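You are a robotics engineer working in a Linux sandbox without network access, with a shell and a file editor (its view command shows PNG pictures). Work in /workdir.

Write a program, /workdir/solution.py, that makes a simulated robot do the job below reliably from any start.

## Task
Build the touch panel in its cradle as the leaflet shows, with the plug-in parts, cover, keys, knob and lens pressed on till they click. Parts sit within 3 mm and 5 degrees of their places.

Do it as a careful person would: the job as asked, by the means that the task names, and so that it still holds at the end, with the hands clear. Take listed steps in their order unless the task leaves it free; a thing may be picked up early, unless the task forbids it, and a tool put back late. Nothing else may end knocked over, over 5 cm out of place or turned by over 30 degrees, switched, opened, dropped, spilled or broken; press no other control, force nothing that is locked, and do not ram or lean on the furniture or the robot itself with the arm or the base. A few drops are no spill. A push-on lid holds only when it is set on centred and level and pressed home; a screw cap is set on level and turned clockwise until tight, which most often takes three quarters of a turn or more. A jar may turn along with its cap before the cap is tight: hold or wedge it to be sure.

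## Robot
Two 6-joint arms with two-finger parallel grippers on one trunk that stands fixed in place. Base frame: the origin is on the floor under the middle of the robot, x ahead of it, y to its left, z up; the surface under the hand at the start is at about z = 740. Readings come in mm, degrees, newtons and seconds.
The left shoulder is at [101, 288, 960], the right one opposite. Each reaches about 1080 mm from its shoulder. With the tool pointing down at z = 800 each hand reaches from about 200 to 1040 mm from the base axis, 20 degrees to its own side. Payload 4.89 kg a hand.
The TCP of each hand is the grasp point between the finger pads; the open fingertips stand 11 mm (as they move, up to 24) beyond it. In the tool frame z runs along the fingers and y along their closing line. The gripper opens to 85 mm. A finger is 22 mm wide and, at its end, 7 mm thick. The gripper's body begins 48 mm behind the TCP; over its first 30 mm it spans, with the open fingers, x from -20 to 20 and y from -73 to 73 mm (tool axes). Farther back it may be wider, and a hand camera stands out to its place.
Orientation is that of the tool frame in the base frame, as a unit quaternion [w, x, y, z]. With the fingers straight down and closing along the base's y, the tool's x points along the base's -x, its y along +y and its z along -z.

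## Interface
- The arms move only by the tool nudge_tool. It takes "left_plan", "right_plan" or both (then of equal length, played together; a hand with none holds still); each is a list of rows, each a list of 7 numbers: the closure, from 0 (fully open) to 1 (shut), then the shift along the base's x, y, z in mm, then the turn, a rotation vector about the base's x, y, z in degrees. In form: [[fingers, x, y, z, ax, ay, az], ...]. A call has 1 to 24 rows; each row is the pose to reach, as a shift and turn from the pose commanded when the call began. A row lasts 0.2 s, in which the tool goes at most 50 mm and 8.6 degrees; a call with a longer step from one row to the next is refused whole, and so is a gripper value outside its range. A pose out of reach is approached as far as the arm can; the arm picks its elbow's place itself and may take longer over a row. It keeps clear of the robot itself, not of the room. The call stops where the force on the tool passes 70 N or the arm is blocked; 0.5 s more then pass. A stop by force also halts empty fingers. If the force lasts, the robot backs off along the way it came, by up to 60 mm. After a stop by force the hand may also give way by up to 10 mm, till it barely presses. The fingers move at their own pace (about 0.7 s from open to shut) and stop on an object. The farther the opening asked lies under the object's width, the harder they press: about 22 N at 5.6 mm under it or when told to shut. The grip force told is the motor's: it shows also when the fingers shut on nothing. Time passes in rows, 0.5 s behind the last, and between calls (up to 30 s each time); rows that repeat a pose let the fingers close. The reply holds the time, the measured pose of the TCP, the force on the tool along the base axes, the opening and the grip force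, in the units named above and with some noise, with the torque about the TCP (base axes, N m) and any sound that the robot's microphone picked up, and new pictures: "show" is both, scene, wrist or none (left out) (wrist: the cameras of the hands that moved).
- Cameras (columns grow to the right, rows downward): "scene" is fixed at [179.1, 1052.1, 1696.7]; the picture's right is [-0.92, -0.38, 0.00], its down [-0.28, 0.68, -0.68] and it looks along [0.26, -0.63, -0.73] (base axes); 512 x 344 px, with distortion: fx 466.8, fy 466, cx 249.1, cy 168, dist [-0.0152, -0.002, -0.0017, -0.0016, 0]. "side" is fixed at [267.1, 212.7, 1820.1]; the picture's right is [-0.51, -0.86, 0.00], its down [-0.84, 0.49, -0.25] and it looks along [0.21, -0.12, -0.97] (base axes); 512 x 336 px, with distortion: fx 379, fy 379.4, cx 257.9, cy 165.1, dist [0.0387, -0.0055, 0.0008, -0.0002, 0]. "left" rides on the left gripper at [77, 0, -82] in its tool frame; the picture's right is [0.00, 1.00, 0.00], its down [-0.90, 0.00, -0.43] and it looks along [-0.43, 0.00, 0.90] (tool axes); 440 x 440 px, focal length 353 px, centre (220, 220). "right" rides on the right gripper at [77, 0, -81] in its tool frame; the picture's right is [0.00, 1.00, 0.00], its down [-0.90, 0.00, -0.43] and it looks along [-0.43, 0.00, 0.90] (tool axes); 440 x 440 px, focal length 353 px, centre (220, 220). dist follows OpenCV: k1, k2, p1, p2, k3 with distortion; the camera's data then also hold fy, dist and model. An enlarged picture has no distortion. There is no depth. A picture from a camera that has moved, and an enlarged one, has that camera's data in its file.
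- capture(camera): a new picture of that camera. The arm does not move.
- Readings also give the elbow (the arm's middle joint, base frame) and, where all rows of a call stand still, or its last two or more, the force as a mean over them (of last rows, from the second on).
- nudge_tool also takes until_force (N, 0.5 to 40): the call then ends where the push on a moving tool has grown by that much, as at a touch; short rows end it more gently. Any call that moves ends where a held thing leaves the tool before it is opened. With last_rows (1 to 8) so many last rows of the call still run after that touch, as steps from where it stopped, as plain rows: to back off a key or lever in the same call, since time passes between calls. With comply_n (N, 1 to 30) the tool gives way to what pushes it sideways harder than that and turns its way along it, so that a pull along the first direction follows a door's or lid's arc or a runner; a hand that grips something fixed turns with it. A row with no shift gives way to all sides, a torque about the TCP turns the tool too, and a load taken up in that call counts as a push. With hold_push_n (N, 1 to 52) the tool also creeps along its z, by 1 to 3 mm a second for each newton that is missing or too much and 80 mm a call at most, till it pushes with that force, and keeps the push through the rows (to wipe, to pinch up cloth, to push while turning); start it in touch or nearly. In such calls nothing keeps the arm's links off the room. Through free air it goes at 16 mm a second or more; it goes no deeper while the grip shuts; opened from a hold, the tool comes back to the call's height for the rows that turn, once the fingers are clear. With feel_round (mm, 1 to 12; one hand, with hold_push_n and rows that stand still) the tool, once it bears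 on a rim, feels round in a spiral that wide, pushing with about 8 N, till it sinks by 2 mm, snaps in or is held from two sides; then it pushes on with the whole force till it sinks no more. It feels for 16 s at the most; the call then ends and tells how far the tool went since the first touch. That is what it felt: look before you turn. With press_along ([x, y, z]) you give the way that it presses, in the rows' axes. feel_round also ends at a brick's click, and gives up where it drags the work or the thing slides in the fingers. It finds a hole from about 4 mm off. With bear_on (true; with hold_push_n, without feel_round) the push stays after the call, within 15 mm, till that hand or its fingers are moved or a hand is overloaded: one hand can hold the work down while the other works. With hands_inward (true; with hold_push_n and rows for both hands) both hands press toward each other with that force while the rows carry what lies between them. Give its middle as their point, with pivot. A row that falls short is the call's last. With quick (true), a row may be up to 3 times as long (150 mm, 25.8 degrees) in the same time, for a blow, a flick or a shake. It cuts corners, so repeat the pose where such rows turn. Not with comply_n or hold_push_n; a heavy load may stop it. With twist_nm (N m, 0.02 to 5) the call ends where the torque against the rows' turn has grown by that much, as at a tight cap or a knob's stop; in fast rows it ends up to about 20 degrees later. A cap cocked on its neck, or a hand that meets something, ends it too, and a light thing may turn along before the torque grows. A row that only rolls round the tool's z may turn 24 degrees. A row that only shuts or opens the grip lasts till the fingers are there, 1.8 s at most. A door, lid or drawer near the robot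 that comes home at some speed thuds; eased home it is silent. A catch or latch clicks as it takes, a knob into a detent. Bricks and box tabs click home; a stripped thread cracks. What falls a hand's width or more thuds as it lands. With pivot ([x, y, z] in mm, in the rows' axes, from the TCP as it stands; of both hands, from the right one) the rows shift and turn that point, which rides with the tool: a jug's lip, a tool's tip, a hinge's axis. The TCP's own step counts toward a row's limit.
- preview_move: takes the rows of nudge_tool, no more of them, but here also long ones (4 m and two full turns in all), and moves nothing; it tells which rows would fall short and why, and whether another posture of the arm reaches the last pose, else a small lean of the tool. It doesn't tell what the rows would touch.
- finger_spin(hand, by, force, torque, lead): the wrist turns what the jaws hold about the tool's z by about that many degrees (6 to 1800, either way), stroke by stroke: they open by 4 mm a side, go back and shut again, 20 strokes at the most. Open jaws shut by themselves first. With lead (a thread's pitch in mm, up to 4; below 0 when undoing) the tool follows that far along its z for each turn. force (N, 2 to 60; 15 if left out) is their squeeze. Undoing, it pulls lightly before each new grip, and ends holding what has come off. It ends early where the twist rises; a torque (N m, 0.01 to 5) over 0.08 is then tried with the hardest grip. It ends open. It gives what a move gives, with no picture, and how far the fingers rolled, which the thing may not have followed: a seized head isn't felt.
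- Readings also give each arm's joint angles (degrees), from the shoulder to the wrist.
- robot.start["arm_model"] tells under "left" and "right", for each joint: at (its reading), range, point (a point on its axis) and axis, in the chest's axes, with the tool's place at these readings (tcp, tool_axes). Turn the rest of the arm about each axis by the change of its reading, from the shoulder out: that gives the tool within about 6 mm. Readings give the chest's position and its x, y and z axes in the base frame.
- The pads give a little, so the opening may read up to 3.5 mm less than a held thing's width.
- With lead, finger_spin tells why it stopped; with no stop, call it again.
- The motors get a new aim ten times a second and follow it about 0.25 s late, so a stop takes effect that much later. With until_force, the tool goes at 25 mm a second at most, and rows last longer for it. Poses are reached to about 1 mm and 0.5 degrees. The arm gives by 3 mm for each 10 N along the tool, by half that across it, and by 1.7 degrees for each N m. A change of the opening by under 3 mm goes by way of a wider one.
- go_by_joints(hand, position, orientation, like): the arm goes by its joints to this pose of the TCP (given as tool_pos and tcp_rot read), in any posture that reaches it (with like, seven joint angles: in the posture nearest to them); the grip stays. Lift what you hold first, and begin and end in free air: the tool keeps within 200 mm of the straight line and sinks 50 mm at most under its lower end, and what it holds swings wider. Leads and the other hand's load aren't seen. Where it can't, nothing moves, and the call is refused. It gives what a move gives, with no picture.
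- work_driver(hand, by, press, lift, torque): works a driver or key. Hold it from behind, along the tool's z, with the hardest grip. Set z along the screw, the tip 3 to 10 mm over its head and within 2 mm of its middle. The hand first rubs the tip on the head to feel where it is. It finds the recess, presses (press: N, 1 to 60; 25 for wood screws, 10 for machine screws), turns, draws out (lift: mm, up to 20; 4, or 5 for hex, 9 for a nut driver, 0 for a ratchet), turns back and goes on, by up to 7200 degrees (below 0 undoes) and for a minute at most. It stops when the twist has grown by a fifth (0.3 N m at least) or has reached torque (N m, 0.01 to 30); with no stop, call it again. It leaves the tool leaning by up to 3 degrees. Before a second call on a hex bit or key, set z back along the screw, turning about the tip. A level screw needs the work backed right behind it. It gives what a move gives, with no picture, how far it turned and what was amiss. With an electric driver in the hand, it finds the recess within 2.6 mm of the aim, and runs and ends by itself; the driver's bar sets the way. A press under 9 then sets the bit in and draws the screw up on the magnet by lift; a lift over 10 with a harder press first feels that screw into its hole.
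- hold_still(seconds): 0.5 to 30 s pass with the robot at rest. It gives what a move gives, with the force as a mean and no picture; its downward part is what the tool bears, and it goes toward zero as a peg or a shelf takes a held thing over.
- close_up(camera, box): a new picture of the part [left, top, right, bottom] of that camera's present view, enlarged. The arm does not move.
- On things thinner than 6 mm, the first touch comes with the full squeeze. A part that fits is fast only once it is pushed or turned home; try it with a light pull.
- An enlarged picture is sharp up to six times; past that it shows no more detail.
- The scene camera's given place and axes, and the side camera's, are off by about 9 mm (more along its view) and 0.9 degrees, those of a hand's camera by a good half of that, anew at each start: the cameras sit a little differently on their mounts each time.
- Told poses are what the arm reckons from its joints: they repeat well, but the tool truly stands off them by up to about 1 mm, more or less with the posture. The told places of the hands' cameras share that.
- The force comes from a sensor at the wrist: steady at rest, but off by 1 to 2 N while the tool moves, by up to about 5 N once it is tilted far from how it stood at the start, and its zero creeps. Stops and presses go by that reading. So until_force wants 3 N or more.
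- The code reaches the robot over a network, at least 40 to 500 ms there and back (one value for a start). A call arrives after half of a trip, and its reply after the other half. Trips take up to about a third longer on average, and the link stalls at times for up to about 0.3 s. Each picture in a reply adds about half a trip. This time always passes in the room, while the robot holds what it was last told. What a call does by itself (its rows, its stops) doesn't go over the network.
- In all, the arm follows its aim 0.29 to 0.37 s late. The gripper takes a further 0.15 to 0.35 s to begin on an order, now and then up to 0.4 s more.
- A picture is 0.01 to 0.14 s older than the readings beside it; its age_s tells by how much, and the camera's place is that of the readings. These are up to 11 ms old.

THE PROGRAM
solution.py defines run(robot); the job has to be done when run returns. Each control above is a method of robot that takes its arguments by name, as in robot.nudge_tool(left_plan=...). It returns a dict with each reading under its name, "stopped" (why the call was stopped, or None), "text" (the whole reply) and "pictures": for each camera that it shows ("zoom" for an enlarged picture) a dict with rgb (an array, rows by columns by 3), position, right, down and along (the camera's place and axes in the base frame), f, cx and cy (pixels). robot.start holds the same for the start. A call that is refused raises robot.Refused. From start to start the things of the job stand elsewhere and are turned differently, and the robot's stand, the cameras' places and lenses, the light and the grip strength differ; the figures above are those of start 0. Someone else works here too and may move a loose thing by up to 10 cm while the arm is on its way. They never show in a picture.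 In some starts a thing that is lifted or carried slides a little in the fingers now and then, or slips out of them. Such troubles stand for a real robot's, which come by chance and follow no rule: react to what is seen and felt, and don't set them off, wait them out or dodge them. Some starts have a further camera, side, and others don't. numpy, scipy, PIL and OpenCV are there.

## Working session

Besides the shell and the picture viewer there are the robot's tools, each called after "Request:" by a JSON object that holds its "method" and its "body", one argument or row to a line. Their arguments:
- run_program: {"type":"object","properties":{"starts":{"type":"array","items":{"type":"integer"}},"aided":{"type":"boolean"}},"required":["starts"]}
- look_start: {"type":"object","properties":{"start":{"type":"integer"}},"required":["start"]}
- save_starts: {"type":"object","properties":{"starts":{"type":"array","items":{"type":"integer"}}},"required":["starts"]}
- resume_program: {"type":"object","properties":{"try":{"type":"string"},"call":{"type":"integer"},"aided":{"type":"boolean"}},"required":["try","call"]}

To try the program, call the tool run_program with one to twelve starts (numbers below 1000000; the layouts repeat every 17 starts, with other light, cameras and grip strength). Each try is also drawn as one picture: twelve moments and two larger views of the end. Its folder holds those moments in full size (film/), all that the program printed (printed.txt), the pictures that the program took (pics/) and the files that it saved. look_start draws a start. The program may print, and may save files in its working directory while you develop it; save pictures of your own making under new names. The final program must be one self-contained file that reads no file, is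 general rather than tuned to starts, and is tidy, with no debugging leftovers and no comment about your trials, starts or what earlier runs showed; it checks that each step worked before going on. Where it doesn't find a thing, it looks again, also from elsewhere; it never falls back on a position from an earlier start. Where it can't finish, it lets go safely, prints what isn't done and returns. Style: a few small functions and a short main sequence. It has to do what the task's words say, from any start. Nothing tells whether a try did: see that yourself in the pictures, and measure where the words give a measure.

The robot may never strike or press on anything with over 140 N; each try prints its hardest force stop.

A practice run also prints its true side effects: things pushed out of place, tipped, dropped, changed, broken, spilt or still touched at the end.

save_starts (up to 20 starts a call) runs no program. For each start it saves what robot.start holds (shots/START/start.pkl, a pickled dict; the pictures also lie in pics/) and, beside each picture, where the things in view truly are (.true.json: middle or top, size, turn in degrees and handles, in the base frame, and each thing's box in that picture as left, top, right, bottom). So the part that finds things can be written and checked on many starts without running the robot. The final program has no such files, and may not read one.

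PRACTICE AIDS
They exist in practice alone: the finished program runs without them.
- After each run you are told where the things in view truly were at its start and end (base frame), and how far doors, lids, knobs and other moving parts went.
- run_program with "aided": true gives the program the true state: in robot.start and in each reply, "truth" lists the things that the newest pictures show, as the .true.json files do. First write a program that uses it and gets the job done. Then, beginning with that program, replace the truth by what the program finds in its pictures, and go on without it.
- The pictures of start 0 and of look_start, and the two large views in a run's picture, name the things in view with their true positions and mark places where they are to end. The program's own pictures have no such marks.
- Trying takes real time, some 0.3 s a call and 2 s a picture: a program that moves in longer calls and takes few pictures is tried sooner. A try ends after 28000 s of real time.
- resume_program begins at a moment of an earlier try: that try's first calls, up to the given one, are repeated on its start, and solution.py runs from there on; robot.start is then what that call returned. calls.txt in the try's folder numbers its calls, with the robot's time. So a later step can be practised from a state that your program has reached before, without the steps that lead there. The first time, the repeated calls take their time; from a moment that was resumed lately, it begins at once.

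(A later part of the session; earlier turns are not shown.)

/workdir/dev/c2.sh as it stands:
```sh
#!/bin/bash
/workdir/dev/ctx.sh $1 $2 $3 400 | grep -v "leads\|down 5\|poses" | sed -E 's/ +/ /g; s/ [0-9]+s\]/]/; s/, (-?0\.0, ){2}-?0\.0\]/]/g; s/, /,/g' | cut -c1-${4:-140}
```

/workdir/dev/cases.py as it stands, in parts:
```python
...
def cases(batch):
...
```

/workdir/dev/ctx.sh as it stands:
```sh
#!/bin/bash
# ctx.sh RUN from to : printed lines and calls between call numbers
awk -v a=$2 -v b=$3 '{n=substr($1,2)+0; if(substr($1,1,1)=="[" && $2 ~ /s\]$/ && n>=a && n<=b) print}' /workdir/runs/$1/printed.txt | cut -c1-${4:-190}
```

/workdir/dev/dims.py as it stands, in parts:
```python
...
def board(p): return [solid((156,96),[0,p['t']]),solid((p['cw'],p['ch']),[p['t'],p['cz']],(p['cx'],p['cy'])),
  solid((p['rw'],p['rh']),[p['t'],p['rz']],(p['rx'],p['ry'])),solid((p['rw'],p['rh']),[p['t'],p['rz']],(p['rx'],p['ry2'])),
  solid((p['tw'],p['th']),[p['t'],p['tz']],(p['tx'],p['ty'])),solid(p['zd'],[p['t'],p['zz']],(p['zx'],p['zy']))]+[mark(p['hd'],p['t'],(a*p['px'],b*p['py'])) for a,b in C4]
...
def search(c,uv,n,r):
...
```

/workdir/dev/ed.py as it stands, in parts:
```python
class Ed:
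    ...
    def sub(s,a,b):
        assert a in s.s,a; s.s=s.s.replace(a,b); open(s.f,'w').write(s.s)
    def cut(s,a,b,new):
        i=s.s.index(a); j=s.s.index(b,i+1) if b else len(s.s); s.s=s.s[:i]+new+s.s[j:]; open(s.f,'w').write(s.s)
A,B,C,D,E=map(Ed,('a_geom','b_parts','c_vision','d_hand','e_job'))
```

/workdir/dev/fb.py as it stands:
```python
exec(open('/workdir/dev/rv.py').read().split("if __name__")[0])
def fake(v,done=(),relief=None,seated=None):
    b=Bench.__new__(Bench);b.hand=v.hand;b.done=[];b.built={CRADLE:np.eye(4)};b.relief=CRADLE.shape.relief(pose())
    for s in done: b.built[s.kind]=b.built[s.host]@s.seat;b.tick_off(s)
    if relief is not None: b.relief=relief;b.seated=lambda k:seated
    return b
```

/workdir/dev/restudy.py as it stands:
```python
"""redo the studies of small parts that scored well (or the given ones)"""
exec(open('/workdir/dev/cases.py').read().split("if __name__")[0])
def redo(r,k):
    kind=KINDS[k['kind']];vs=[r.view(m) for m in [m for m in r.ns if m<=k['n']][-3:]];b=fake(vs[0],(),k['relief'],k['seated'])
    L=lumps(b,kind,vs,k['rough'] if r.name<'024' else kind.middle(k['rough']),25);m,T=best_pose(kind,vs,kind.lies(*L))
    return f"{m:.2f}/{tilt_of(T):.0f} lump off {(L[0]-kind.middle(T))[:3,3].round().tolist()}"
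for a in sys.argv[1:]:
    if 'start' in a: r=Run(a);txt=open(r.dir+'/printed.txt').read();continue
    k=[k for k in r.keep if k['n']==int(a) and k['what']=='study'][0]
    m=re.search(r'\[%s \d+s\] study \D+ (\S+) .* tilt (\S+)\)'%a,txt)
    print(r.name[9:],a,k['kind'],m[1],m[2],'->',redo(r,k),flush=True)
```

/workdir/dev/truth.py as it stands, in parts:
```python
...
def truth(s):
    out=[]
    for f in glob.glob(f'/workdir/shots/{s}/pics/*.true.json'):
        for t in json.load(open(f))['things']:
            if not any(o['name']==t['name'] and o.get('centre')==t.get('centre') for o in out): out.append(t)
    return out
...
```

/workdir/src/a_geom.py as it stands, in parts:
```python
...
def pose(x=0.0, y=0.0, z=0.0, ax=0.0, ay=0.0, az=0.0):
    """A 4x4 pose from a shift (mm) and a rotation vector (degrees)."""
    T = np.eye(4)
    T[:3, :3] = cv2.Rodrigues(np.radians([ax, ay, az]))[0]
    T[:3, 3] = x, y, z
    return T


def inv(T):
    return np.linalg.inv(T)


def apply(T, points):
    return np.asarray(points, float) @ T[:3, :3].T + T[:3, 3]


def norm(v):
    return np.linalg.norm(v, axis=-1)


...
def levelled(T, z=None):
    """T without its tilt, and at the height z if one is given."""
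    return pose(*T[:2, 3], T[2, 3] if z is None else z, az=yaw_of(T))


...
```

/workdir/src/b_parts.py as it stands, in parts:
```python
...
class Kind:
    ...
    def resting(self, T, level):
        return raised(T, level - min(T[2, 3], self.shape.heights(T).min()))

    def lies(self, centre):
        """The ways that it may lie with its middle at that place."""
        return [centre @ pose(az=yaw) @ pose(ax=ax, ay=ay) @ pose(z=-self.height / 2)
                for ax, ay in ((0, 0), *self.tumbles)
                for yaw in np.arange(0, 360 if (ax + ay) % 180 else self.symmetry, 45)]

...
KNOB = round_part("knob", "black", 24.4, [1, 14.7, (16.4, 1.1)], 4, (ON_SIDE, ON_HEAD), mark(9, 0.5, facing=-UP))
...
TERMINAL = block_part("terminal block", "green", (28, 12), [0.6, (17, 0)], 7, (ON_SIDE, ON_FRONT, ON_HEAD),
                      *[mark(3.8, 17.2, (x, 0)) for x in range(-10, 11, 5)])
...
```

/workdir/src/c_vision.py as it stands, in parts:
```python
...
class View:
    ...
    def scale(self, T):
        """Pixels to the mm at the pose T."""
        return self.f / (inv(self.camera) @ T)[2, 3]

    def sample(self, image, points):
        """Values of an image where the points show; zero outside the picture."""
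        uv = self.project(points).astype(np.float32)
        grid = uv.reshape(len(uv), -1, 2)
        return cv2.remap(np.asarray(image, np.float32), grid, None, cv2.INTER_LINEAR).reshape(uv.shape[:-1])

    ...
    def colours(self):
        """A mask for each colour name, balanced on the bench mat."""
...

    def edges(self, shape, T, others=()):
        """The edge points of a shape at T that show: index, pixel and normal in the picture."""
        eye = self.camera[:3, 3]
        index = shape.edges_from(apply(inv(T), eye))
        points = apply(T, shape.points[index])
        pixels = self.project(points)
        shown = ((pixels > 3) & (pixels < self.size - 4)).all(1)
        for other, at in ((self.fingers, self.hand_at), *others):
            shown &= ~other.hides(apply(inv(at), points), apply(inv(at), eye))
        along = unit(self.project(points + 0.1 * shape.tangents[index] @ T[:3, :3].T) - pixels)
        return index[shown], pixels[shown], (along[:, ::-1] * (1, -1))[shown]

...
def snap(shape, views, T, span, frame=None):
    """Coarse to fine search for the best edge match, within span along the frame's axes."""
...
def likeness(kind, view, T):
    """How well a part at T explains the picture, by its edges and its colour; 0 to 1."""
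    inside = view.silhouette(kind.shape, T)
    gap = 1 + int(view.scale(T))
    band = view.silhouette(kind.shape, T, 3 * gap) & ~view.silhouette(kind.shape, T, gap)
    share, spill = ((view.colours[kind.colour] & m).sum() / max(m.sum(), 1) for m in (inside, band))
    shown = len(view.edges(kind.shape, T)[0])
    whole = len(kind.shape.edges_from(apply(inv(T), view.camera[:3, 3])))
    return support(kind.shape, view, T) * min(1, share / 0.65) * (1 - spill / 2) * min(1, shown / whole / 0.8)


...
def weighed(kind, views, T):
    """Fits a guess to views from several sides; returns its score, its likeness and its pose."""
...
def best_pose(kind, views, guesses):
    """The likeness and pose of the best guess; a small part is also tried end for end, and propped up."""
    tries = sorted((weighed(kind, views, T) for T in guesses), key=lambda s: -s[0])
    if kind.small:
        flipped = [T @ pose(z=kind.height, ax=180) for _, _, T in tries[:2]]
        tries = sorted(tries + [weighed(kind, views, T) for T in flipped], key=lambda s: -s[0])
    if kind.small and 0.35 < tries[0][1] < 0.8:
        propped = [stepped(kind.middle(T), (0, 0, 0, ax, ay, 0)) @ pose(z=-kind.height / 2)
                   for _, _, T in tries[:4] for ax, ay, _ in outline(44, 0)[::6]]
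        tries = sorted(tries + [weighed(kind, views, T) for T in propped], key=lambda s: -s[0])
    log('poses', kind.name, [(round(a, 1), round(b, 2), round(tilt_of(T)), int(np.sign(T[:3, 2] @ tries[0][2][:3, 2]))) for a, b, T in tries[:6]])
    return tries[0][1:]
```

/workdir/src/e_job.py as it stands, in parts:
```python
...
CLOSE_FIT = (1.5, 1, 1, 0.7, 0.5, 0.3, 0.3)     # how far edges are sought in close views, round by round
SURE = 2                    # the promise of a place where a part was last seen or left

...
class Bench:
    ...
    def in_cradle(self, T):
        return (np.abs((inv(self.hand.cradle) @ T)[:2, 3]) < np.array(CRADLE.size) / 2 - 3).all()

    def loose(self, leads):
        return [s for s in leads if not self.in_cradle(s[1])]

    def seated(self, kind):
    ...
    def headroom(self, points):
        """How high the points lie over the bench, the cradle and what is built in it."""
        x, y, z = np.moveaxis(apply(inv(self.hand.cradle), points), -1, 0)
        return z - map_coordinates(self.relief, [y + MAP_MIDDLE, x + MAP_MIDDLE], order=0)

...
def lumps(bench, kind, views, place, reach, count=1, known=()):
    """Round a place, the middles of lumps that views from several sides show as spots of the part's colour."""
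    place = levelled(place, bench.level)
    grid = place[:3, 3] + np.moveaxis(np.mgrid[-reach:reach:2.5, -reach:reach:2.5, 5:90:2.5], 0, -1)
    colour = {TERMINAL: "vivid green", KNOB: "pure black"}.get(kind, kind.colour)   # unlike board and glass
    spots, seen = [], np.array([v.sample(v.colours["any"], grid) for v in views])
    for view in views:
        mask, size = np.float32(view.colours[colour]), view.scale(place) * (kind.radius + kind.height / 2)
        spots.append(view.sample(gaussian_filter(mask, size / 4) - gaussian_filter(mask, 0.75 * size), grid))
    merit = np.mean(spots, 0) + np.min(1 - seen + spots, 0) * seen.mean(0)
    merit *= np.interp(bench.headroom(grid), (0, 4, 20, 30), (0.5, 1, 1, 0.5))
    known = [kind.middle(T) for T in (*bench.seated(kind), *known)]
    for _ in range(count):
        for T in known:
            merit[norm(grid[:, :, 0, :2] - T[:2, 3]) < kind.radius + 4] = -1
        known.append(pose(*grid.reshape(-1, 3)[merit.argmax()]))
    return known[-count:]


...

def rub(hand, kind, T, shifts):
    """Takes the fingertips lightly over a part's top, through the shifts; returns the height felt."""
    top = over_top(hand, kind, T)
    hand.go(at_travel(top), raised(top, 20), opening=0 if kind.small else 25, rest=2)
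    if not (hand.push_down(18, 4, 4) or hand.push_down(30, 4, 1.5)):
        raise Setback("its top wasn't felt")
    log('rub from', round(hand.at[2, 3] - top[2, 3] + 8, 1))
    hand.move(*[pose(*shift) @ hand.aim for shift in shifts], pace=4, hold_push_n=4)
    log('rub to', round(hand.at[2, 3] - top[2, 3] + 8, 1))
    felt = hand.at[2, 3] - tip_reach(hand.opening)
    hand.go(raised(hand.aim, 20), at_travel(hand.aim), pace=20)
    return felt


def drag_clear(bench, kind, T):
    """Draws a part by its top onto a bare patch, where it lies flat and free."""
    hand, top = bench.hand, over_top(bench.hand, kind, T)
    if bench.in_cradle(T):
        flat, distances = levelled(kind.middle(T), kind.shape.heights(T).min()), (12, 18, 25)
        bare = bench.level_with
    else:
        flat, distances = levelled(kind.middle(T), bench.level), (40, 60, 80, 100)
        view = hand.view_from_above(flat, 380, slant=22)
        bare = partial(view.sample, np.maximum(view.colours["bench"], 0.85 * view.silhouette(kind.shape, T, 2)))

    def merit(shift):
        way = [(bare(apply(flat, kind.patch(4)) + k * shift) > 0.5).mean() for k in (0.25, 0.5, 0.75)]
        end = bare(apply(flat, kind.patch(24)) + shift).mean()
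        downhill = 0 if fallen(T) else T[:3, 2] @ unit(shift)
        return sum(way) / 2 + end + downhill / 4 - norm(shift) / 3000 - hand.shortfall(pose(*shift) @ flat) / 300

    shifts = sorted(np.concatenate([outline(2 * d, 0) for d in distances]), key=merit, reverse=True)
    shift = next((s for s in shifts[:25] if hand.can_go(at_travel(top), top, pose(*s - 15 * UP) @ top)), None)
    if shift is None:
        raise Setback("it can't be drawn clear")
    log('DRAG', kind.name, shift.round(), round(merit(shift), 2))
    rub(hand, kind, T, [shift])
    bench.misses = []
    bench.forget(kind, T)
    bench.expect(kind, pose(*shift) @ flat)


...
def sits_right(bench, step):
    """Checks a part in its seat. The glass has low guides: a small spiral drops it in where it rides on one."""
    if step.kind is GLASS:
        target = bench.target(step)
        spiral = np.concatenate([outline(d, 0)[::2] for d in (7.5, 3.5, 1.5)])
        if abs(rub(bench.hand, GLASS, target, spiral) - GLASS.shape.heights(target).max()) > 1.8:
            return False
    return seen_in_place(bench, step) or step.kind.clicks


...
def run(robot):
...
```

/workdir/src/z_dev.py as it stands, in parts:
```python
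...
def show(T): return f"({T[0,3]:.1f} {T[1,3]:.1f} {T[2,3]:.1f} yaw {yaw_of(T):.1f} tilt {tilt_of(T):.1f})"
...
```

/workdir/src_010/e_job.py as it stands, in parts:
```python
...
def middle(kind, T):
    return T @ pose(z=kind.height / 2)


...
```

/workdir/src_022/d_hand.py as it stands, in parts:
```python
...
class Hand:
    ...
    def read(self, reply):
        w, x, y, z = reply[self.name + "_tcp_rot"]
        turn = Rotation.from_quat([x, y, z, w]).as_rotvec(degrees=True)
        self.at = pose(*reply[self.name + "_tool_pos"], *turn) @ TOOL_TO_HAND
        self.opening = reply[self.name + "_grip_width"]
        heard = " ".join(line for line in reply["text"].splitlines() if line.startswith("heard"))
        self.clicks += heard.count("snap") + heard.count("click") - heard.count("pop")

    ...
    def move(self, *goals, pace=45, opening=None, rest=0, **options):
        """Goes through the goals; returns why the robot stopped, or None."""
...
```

View /workdir/view/s.png

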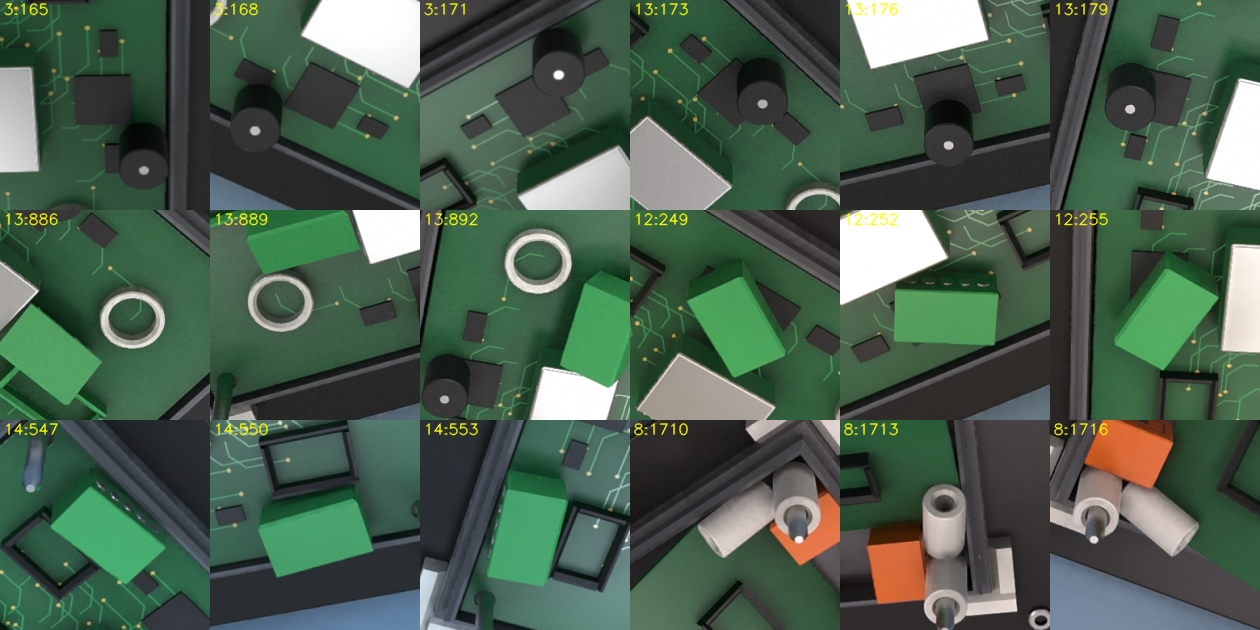

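```bash
cd /workdir; grep -a "=====" runs/024_start8/printed.txt | head -8; dev/c2.sh 024_start8 560 652 150 | grep -av "held\|hover\|ref"; python3 dev/rv.py 6 210 024_start8 575-650
```

```text
[68 103s] ===== back shell
[97 150s] ===== circuit board
[122 187s] ===== buzzer
[287 508s] ===== terminal block
[481 907s] ===== relay
[553 1043s] ===== relay
[963 2099s] ===== spacer
[1319 2771s] ===== spacer
[562] study relay 0.99 (447.4 140.1 739.6 yaw 79.2 tilt 0.0) -0.5
[562] truth [([447.0,140.0,748.0],0)]
[563] grasp left 0.23 (447.4 140.1 771.2 yaw -10.8 tilt 0.0) (590.9 195.1 792.8 yaw 0.0 tilt 0.0) 20 0
[567] gripped 20.1 20 [-0.73 -0.36 -0.19 0.2 -0.36 0.02]
[573] DROP relay [-46. -23.]
[574] SETBACK it slipped in the fingers
[575] LOST relay (626.3 203.8 810.0 yaw -78.6 tilt 0.6) 29.4
[587] study relay 0.97 (629.3 195.2 777.9 yaw -89.4 tilt 179.4) 21.5
[587] truth [([573.0,192.0,770.0],0)]
[591] grasp left 4.98 (611.4 194.9 790.0 yaw 0.2 tilt 35.4) (539.4 362.7 764.4 yaw 60.0 tilt 55.0) 20 0
[595] grasp left 3.74 (631.1 195.1 789.0 yaw 0.6 tilt 4.6) (451.5 109.9 767.5 yaw 0.6 tilt 4.6) 20 0
[599] gripped 20.1 20 [-0.8 0.42 -1.72 0.22 -0.24 0.24]
[618] study relay 0.91 (449.3 109.9 759.8 yaw 92.2 tilt 0.0) 19.7
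[618] truth [([393.0,103.0,765.0],5),([450.0,110.0,769.0],5)]
[619] grasp left 2.52 (449.3 109.9 790.9 yaw 2.2 tilt 0.0) (590.9 195.1 792.8 yaw 0.0 tilt 0.0) 20 0
[623] gripped 20.5 20 [-0.77 -0.04 0.11 0.46 -0.33 0.05]
[631] >> heard: pop
[632] host [-0.03 0.14 0. -0. -0. 0. ] 0.32 72
[634] SETBACK the left hand didn't get there (fell short)
[637] LOST relay (587.0 195.6 781.3 yaw -89.6 tilt 1.2) 20.1
[650] study relay 0.9 (601.3 208.0 783.4 yaw 1.7 tilt 92.6) 32.1
[650] truth [([601.0,199.0,784.0],90),([649.0,209.0,759.0],90)]
```

View /workdir/view/s.png

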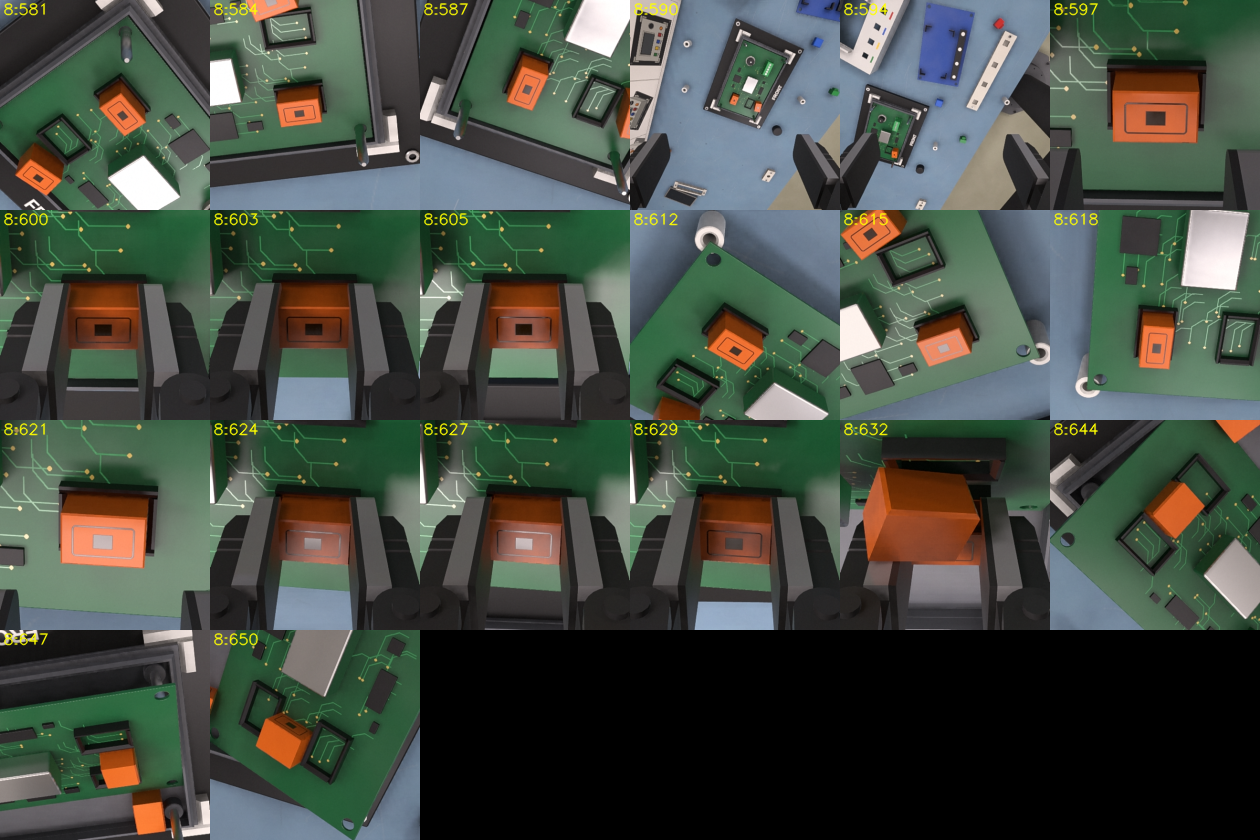

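```bash
cd /workdir; cp -r src src_024; cat dev/ed.py; grep -a "^\[587 .*poses" runs/024_start8/printed.txt; python3 - <<'P'
exec(open('dev/ed.py').read())
C.sub('''    def edges(self, shape, T, others=()):''','''    def own_colour(self, kind):
        """Where the part's colour shows, as told from that of the board and the glass."""
        return self.colours[{TERMINAL: "vivid green", KNOB: "pure black"}.get(kind, kind.colour)]

    def edges(self, shape, T, others=()):''')
C.sub('''    share, spill = ((view.colours[kind.colour] & m).sum() / max(m.sum(), 1) for m in (inside, band))
''','''    share = (view.colours[kind.colour] & inside).sum() / max(inside.sum(), 1)
    spill = (view.own_colour(kind) & band).sum() / max(band.sum(), 1)
''')
E.sub('''    def loose(self, leads):
        return [s for s in leads if not self.in_cradle(s[1])]
''','''    def at_hand(self, points):
        """Which of the points lie in the work area, short of the bench's back board."""
        return (np.abs(apply(inv(self.hand.cradle), points)[..., :2]) < WORK_AREA).all(-1)

    def loose(self, leads):
        return [(merit, T) for merit, T in leads if self.at_hand(T[:3, 3]) and not self.in_cradle(T)]
''')
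E.sub('''SURE = 2 ''','''WORK_AREA = (660, 300)      # how far from the cradle parts are sought, along the bench and across it
SURE = 2 ''')
E.cut('''    grid = place[:3, 3] + np.moveaxis''','''    known = [kind.middle(T) for T in (*bench.seated''','''    spots = []
    for view in views:
        mask, size = np.float32(view.own_colour(kind)), view.scale(place) * (kind.radius + kind.height / 2)
        spots.append(gaussian_filter(mask, size / 4) - gaussian_filter(mask, 0.75 * size))

    def merits(layer):
        seen = np.array([v.sample(v.colours["any"], layer) for v in views])
        spot = np.array([v.sample(image, layer) for v, image in zip(views, spots)])
        plausible = np.interp(bench.headroom(layer), (0, 4, 20, 30), (0.5, 1, 1, 0.5)) * bench.at_hand(layer)
        return plausible * (spot.mean(0) + (1 - seen + spot).min(0) * seen.mean(0))

    grid = place[:3, 3] + np.mgrid[-reach:reach:2.5, -reach:reach:2.5, 5:90:2.5].T
    merit = np.array([merits(layer) for layer in grid])
''')
E.sub("merit[norm(grid[:, :, 0, :2] - T[:2, 3]) < kind.radius + 4] = -1","merit[:, norm(grid[0, ..., :2] - T[:2, 3]) < kind.radius + 4] = -1")
P
sed -n '/^def lumps/,/^def study/p' src/e_job.py; python3 dev/restudy.py 024_start3 171 024_start13 179 701 721 791 892 024_start12 255 412 024_start14 372 553 665 024_start8 587
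```

```text
class Ed:
    def __init__(s,f): s.f='/workdir/src/'+f+'.py'; s.s=open(s.f).read()
    def sub(s,a,b):
        assert a in s.s,a; s.s=s.s.replace(a,b); open(s.f,'w').write(s.s)
    def cut(s,a,b,new):
        i=s.s.index(a); j=s.s.index(b,i+1) if b else len(s.s); s.s=s.s[:i]+new+s.s[j:]; open(s.f,'w').write(s.s)
A,B,C,D,E=map(Ed,('a_geom','b_parts','c_vision','d_hand','e_job'))
[587 1108s] poses relay [(20.3, 0.97, 179, 1), (15.6, 0.62, 1, -1), (5.4, 0.25, 92, 1), (5.1, 0.23, 85, -1), (4.5, 0.22, 90, -1), (4.5, 0.2, 90, -1)]
def lumps(bench, kind, views, place, reach, count=1, known=()):
    """Round a place, the middles of lumps that views from several sides show as spots of the part's colour."""
    place = levelled(place, bench.level)
    spots = []
    for view in views:
        mask, size = np.float32(view.own_colour(kind)), view.scale(place) * (kind.radius + kind.height / 2)
        spots.append(gaussian_filter(mask, size / 4) - gaussian_filter(mask, 0.75 * size))

    def merits(layer):
        seen = np.array([v.sample(v.colours["any"], layer) for v in views])
        spot = np.array([v.sample(image, layer) for v, image in zip(views, spots)])
        plausible = np.interp(bench.headroom(layer), (0, 4, 20, 30), (0.5, 1, 1, 0.5)) * bench.at_hand(layer)
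        return plausible * (spot.mean(0) + (1 - seen + spot).min(0) * seen.mean(0))

    grid = place[:3, 3] + np.mgrid[-reach:reach:2.5, -reach:reach:2.5, 5:90:2.5].T
    merit = np.array([merits(layer) for layer in grid])
    known = [kind.middle(T) for T in (*bench.seated(kind), *known)]
    for _ in range(count):
        for T in known:
            merit[:, norm(grid[0, ..., :2] - T[:2, 3]) < kind.radius + 4] = -1
        known.append(pose(*grid.reshape(-1, 3)[merit.argmax()]))
    return known[-count:]


def study(bench, kind, rough):
3 171 buzzer 0.5 79.3 -> 0.50/79 lump off [-0.0, 1.0, 3.0]
13 179 buzzer 0.45 107.0 -> 0.45/107 lump off [-1.0, -1.0, 7.0]
13 701 terminal block 0.34 93.3 -> 0.73/114 lump off [-0.0, 1.0, -1.0]
13 721 terminal block 0.3 100.9 -> 0.76/117 lump off [-0.0, -1.0, -1.0]
13 791 terminal block 0.49 114.4 -> 0.71/114 lump off [-1.0, -1.0, -1.0]
13 892 terminal block 0.53 113.7 -> 0.75/114 lump off [-1.0, 1.0, -1.0]
12 255 terminal block 0.49 89.7 -> 0.76/90 lump off [2.0, 0.0, 3.0]
12 412 terminal block 0.51 90.6 -> 0.80/91 lump off [-1.0, -2.0, 3.0]
14 372 terminal block 0.62 89.7 -> 0.84/90 lump off [-1.0, 1.0, 2.0]
14 553 terminal block 0.64 89.8 -> 0.85/90 lump off [-0.0, 0.0, 2.0]
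14 665 terminal block 0.6 88.8 -> 0.80/89 lump off [-0.0, 0.0, 2.0]
8 587 relay 0.97 179.4 -> 0.25/92 lump off [-1.0, 7.0, 3.0]
```

```bash
cd /workdir; cat dev/cases.py | head -30; cat > /tmp/t.py <<'P'
exec(open('/workdir/dev/cases.py').read().split("if __name")[0])
for name,n,c in(('024_start3',171,(552,-15,769)),('024_start13',179,None)):
    r=Run(name);k=[k for k in r.keep if k['n']==n and k['what']=='study'][0]
    print(re.search(r'\[%d \d+s\] truth.*'%n,open(r.dir+'/printed.txt').read())[0])
    kind=KINDS[k['kind']];vs=[r.view(m) for m in [m for m in r.ns if m<=k['n']][-3:]];b=fake(vs[0],(),k['relief'],k['seated'])
    print(show(k['rough']))
    for L in lumps(b,kind,vs,kind.middle(k['rough']),25,4):
        t=time.time();m,T=best_pose(kind,vs,kind.lies(L));print(show(L),round(m,2),show(kind.middle(T)),round(time.time()-t,1))
P
python3 /tmp/t.py
```

```text
"""first search of each drop, with the true place of the dropped part"""
exec(open('/workdir/dev/fb.py').read())
import os,re
def cases(batch):
    out=[]
    for d in sorted(glob.glob(f'/workdir/runs/{batch}_start*')):
        r=Run(os.path.basename(d));txt=open(d+'/printed.txt').read()
        drops=[int(n) for n in re.findall(r'\[(\d+) \d+s\] DROP',txt)]
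        for n,nx in zip(drops,drops[1:]+[1e9]):
            ks=[k for k in r.keep if k['what']=='search' and n<k['n']<min(nx,n+40)]
            if not ks: continue
            k=ks[0];things=lambda m:(r.truth[m]['things'] if isinstance(r.truth[m],dict) else r.truth[m])
            before=[t['centre'] for m in r.truth if m<n for t in things(m) if t['name']==k['kind']]
            now=[t for m in r.truth if n+2<m<=k['n'] for t in things(m) if t['name']==k['kind'] and all(norm(np.subtract(t['centre'],c))>3 for c in before)]
            out.append((r,k,now[-1] if now else None))
    return out
if __name__=='__main__':
    ims=[];lab=[]
    for r,k,t in cases(sys.argv[1]):
        if k['kind'] not in sys.argv[2:]: continue
        v=r.view([m for m in r.ns if m<=k['n']][-2])
        print(r.name,k['n'],k['kind'],t and (apply(inv(v.hand.cradle),t['centre']).round(),t['tilt']))
        im=v.rgb.copy()
        if t: cv2.circle(im,tuple(v.project(np.array(t['centre'])).astype(int).tolist()),20,(255,0,0),1)
        c=v.project(v.hand.cradle[:3,3]+(0,0,20)).clip(130,310).astype(int)
        ims.append(cv2.resize(im[c[1]-130:c[1]+130,c[0]-130:c[0]+130],(340,340),interpolation=cv2.INTER_CUBIC));lab.append(f"{r.name[9:]}:{k['n']}")
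    C.sheet(ims,4,'/workdir/view/s.png',lab)
[171 284s] truth [([551.0, -15.0, 769.0], 0)]
(542.0 -0.5 760.3 yaw 0.0 tilt 0.0)
(539.5 -0.5 767.5 yaw 0.0 tilt 0.0) 0.5 (539.6 -1.8 764.5 yaw 94.5 tilt 79.3) 18.0
(552.0 -8.0 785.0 yaw 0.0 tilt 0.0) 0.35 (550.5 -4.3 789.0 yaw 3.8 tilt 92.9) 6.0
(557.0 -18.0 770.0 yaw 0.0 tilt 0.0) 0.71 (551.4 -15.0 769.7 yaw -10.0 tilt 1.5) 16.6
(544.5 -18.0 767.5 yaw 0.0 tilt 0.0) 0.7 (551.4 -15.0 770.2 yaw -3.3 tilt 178.2) 18.9
[179 295s] truth [([699.0, 99.0, 769.0], 0)]
(690.7 100.0 762.4 yaw 0.0 tilt 0.0)
(688.2 100.0 767.1 yaw 0.0 tilt 0.0) 0.45 (689.2 100.6 760.6 yaw -37.8 tilt 107.0) 19.2
(700.7 95.0 782.1 yaw 0.0 tilt 0.0) 0.33 (698.4 98.4 783.4 yaw -149.0 tilt 179.5) 6.7
(713.2 75.0 764.6 yaw 0.0 tilt 0.0) 0.23 (708.7 85.1 775.2 yaw 179.9 tilt 91.2) 5.5
(713.2 122.5 764.6 yaw 0.0 tilt 0.0) 0.23 (709.5 116.1 771.5 yaw 178.7 tilt 88.2) 6.5
```

```bash
cd /workdir; cat > /tmp/t.py <<'P'
exec(open('/workdir/dev/cases.py').read().split("if __name")[0])
for name,n,c in(('024_start3',171,(552,-15,769)),('024_start13',179,None)):
    r=Run(name);k=[k for k in r.keep if k['n']==n and k['what']=='study'][0]
    kind=KINDS[k['kind']];vs=[r.view(m) for m in [m for m in r.ns if m<=k['n']][-3:]];b=fake(vs[0],(),k['relief'],k['seated'])
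    L,=lumps(b,kind,vs,kind.middle(k['rough']),25)
    for G in kind.lies(L)[:3]:
        t=time.time();U=snap(kind.shape,vs,G,(15,15,6,0,0,0),L);t1=time.time();s,m,T=weighed(kind,vs,U);print(round(s,1),round(m,2),show(kind.middle(T)),round(t1-t,2),round(time.time()-t1,2))
import cProfile,pstats
cProfile.run('best_pose(kind,vs,kind.lies(L))','/tmp/p');pstats.Stats('/tmp/p').sort_stats('tottime').print_stats(8)
P
python3 /tmp/t.py | cut -c1-150
```

```text
15.1 0.71 (551.4 -15.0 769.7 yaw -2.0 tilt 1.5) 0.75 0.67
0.7 0.03 (532.7 15.0 762.4 yaw 179.6 tilt 91.2) 0.32 0.52
6.1 0.31 (552.9 -16.3 769.2 yaw 62.8 tilt 87.9) 0.33 0.53
6.7 0.32 (702.1 97.4 762.9 yaw 15.0 tilt 1.1) 0.61 0.63
6.8 0.32 (702.0 97.9 763.6 yaw 174.0 tilt 93.0) 0.34 0.59
6.6 0.34 (700.7 97.8 770.0 yaw 76.6 tilt 89.3) 0.32 0.55
Thu Dec 24 04:16:20 2026    /tmp/p

         609001 function calls (608611 primitive calls) in 20.011 seconds

   Ordered by: internal time
   List reduced from 159 to 8 due to restriction <8>

   ncalls  tottime  percall  cumtime  percall filename:lineno(function)
    12816    5.283    0.000    5.292    0.000 a_geom:33(apply)
      324    3.932    0.012   16.826    0.052 c_vision:188(edge_merits)
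     3780    3.067    0.001    5.934    0.002 c_vision:48(project)
     2592    1.483    0.001    1.483    0.001 {GaussianBlur}
     2916    0.628    0.000    0.628    0.000 {dilate}
     4320    0.554    0.000    0.554    0.000 {remap}
    30568    0.548    0.000    0.548    0.000 {method 'reduce' of 'numpy.ufunc' objects}
```

```bash
cd /workdir; python3 - <<'P'
import glob,re
for r in sorted(glob.glob('runs/0*_*')):
    try: L=open(r+'/printed.txt',errors='ignore').read().split('='*200)[0].split('\n')
    except Exception: continue
    src=open(r+'/solution.py').read()
    exp='_X' in src or '_carry' in src or '_pick' in src
    for i,l in enumerate(L):
        if ' LOST ' in l and not any('DROP' in x or 'TUMBLE' in x for x in L[max(0,i-5):i]):
            prev=[x.split('] ')[1].split()[0] for x in L[max(0,i-6):i] if '] ' in x]
            print(r[5:],'exp' if exp else '',l[:90].split(' yaw')[0],' '.join(prev))
P
```

```text
010_start1  [579 1042s] LOST red key cap (506.5 -66.1 824.1 grasp hover gripped held >> SETBACK
010_start1  [579] LOST red key cap (506.5 -66.1 824.1 SETBACK RESULT real SETBACK SETBACK
010_start4  [84 127s] LOST back shell (572.8 318.8 817.2 inspect grasp hover gripped SETBACK >>
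010_start4  [527 755s] LOST blue key cap (320.7 -302.6 825.8 inspect grasp hover gripped SETBACK >>
010_start4  [84] LOST back shell (572.8 318.8 817.2 inspect SETBACK RESULT real SETBACK
010_start4  [527] LOST blue key cap (320.7 -302.6 825.8 RESULT real SETBACK LOST SETBACK
018_start1  [197 358s] LOST relay (571.0 81.1 809.7 hover gripped ref held >> SETBACK
018_start1  [197] LOST relay (571.0 81.1 809.7 down CHECK RESULT real SETBACK
018_start4  [388 546s] LOST display module (475.8 115.1 818.2 hover gripped ref held >> SETBACK
018_start4  [481 686s] LOST front cover (508.1 -156.6 818.9 grasp hover gripped ref SETBACK >>
018_start4  [388] LOST display module (475.8 115.1 818.2 down CHECK RESULT real SETBACK
018_start4  [481] LOST front cover (508.1 -156.6 818.9 RESULT real SETBACK LOST SETBACK
018_start6  [171 314s] LOST terminal block (523.2 75.3 809.5 hover gripped ref held >> SETBACK
018_start6  [225 419s] LOST terminal block (459.6 203.1 785.1 gripped ref held held >> SETBACK
018_start6  [171] LOST terminal block (523.2 75.3 809.5 down CHECK RESULT real SETBACK
018_start6  [225] LOST terminal block (459.6 203.1 785.1 RESULT real SETBACK LOST SETBACK
021_start18  [299 481s] LOST spacer (568.8 72.8 810.7 hover gripped ref held >> SETBACK
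021_start18  [522 922s] LOST cover glass (623.7 12.0 803.1 held held held host >> SETBACK
022_start107  [168 268s] LOST terminal block (713.9 27.3 809.5 hover gripped ref held >> SETBACK
022_start108  [434 689s] LOST display carrier (530.9 -185.8 818.3 grasp hover gripped ref SETBACK >>
022_start108  [499 813s] LOST display module (626.5 122.3 817.8 hover gripped ref held >> SETBACK
022_start108  [750 1224s] LOST red key cap (677.4 -159.6 825.2 gripped ref held >> >> SETBACK
023_start4 exp [1764 3190s] LOST display module (611.8 474.7 751.4 grasp hover gripped ref >> SETBACK
023_start5 exp [2033 4942s] LOST cover glass (744.5 -387.1 823.5 grasp hover gripped ref SETBACK >>
023_start5 exp [2093 5068s] LOST front cover (845.2 -250.5 817.8 grasp hover gripped ref SETBACK >>
023_start5 exp [2198 5313s] LOST green key cap (695.4 -206.0 797.5 gripped ref held held >> SETBACK
023_start5 exp [2253 5457s] LOST green key cap (694.0 2.9 825.0 gripped ref held >> >> SETBACK
023_start7 exp [1756 4045s] LOST spacer (582.7 79.6 814.9 touch gripped ref held >> SETBACK
024_start1 exp [168 304s] LOST terminal block (559.0 -179.3 809.7 hover gripped ref held >> SETBACK
024_start1 exp [247 506s] LOST relay (618.6 71.6 810.0 hover gripped ref held >> SETBACK
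024_start14 exp [238 470s] LOST buzzer (780.7 237.1 817.1 hover touch gripped ref SETBACK >>
024_start14 exp [1021 2623s] LOST cover glass (702.6 40.5 818.1 touch gripped ref held >> SETBACK
024_start14 exp [1127 2904s] LOST front cover (624.3 -105.9 818.0 grasp hover gripped ref >> SETBACK
024_start3 exp [1306 2881s] LOST cover glass (491.9 -324.7 818.2 touch gripped ref held >> SETBACK
024_start6 exp [81 161s] LOST back shell (721.5 272.2 817.3 grasp hover gripped ref SETBACK >>
024_start6 exp [757 1550s] LOST display module (630.8 203.4 818.4 hover gripped ref held >> SETBACK
024_start6 exp [782 1598s] LOST display module (634.5 295.2 817.7 grasp hover gripped ref >> SETBACK
024_start6 exp [899 1840s] LOST front cover (670.2 -183.4 819.1 grasp hover gripped ref SETBACK >>
024_start8 exp [637 1209s] LOST relay (587.0 195.6 781.3 held held >> held host SETBACK
024_start9 exp [579 1132s] LOST spacer (579.8 206.1 809.3 hover gripped ref held >> SETBACK
024_start9 exp [875 1873s] LOST spacer (467.7 283.4 816.1 hover touch gripped ref SETBACK >>
024_start9 exp [1372 3509s] LOST display module (632.9 224.2 817.8 hover gripped ref held >> SETBACK
024_start9 exp [1475 3758s] LOST cover glass (737.9 -341.3 810.9 hover touch gripped ref >> SETBACK
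024_start9 exp [1667 4198s] LOST yellow key cap (583.8 -40.3 832.8 hover touch gripped ref SETBACK >>
```

```bash
cd /workdir; python3 - <<'P'
exec(open('dev/ed.py').read())
C.sub('''        flipped = [T @ pose(z=kind.height, ax=180) for _, _, T in tries[:2]]
        tries = sorted(tries + [weighed(kind, views, T) for T in flipped], key=lambda s: -s[0])''','''        either = [T @ way for _, _, T in tries[:2] for way in (pose(), pose(z=kind.height, ax=180))]
        tries = sorted(tries + [weighed(kind, views, T) for T in either], key=lambda s: -s[0])''')
E.sub('''def rub(hand, kind, T, shifts):
    """Takes the fingertips lightly over a part's top, through the shifts; returns the height felt."""''','''def rub(hand, kind, T, strokes):
    """Takes the fingertips lightly over a part's top; a stroke is a list of shifts. Returns the height felt."""''')
E.sub('''    hand.move(*[pose(*shift) @ hand.aim for shift in shifts], pace=4, hold_push_n=4)
''','''    for stroke in strokes:
        hand.move(*[pose(*shift) @ hand.aim for shift in stroke], pace=4, hold_push_n=4)
''')
E.sub("rub(hand, kind, T, [shift])","rub(hand, kind, T, [np.linspace(0, shift / 3, 20)] * 3)")
E.sub("target, spiral)","target, [spiral])")
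P
cat > /tmp/t.py <<'P'
exec(open('/workdir/dev/cases.py').read().split("if __name")[0])
for name,n in(('024_start3',1321),):
    r=Run(name);k=[k for k in r.keep if k['n']==n and k['what']=='study'][0]
    kind=KINDS[k['kind']];vs=[r.view(m) for m in [m for m in r.ns if m<=k['n']][-3:]];b=fake(vs[0],(),k['relief'],k['seated'])
    R=k['rough'];print(show(R))
    for h in(5,25,45):
        t=time.time();U=snap(kind.shape,vs,levelled(R,740+h),(14,14,12,24,24,10));t1=time.time();s,m,T=weighed(kind,vs,U);print(h,round(s,1),round(m,2),show(T),round(t1-t,2),round(time.time()-t1,2))
    for ax,ay in((0,28),(0,-28),(28,0),(-28,0)):
        s,m,T=weighed(kind,vs,kind.resting(levelled(R)@pose(ax=ax,ay=ay),740));print(ax,ay,round(s,1),round(m,2),show(T))
P
python3 /tmp/t.py | cut -c1-150
```

```text
(481.3 -305.4 741.6 yaw 173.4 tilt 0.0)
5 15.2 0.59 (476.8 -306.8 763.4 yaw 171.3 tilt 28.9) 6.18 1.05
25 15.3 0.59 (476.8 -306.8 763.4 yaw 171.3 tilt 28.9) 5.3 0.81
45 15.3 0.59 (476.8 -306.8 763.4 yaw 171.3 tilt 28.9) 5.21 0.81
0 28 15.2 0.59 (476.8 -306.8 763.4 yaw 171.2 tilt 28.9)
0 -28 0.0 0.0 (486.3 -309.3 747.2 yaw 168.7 tilt 29.1)
28 0 4.8 0.18 (480.3 -310.2 750.9 yaw 169.6 tilt 23.8)
-28 0 0.0 0.0 (481.9 -303.1 748.0 yaw 174.4 tilt 26.5)
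```

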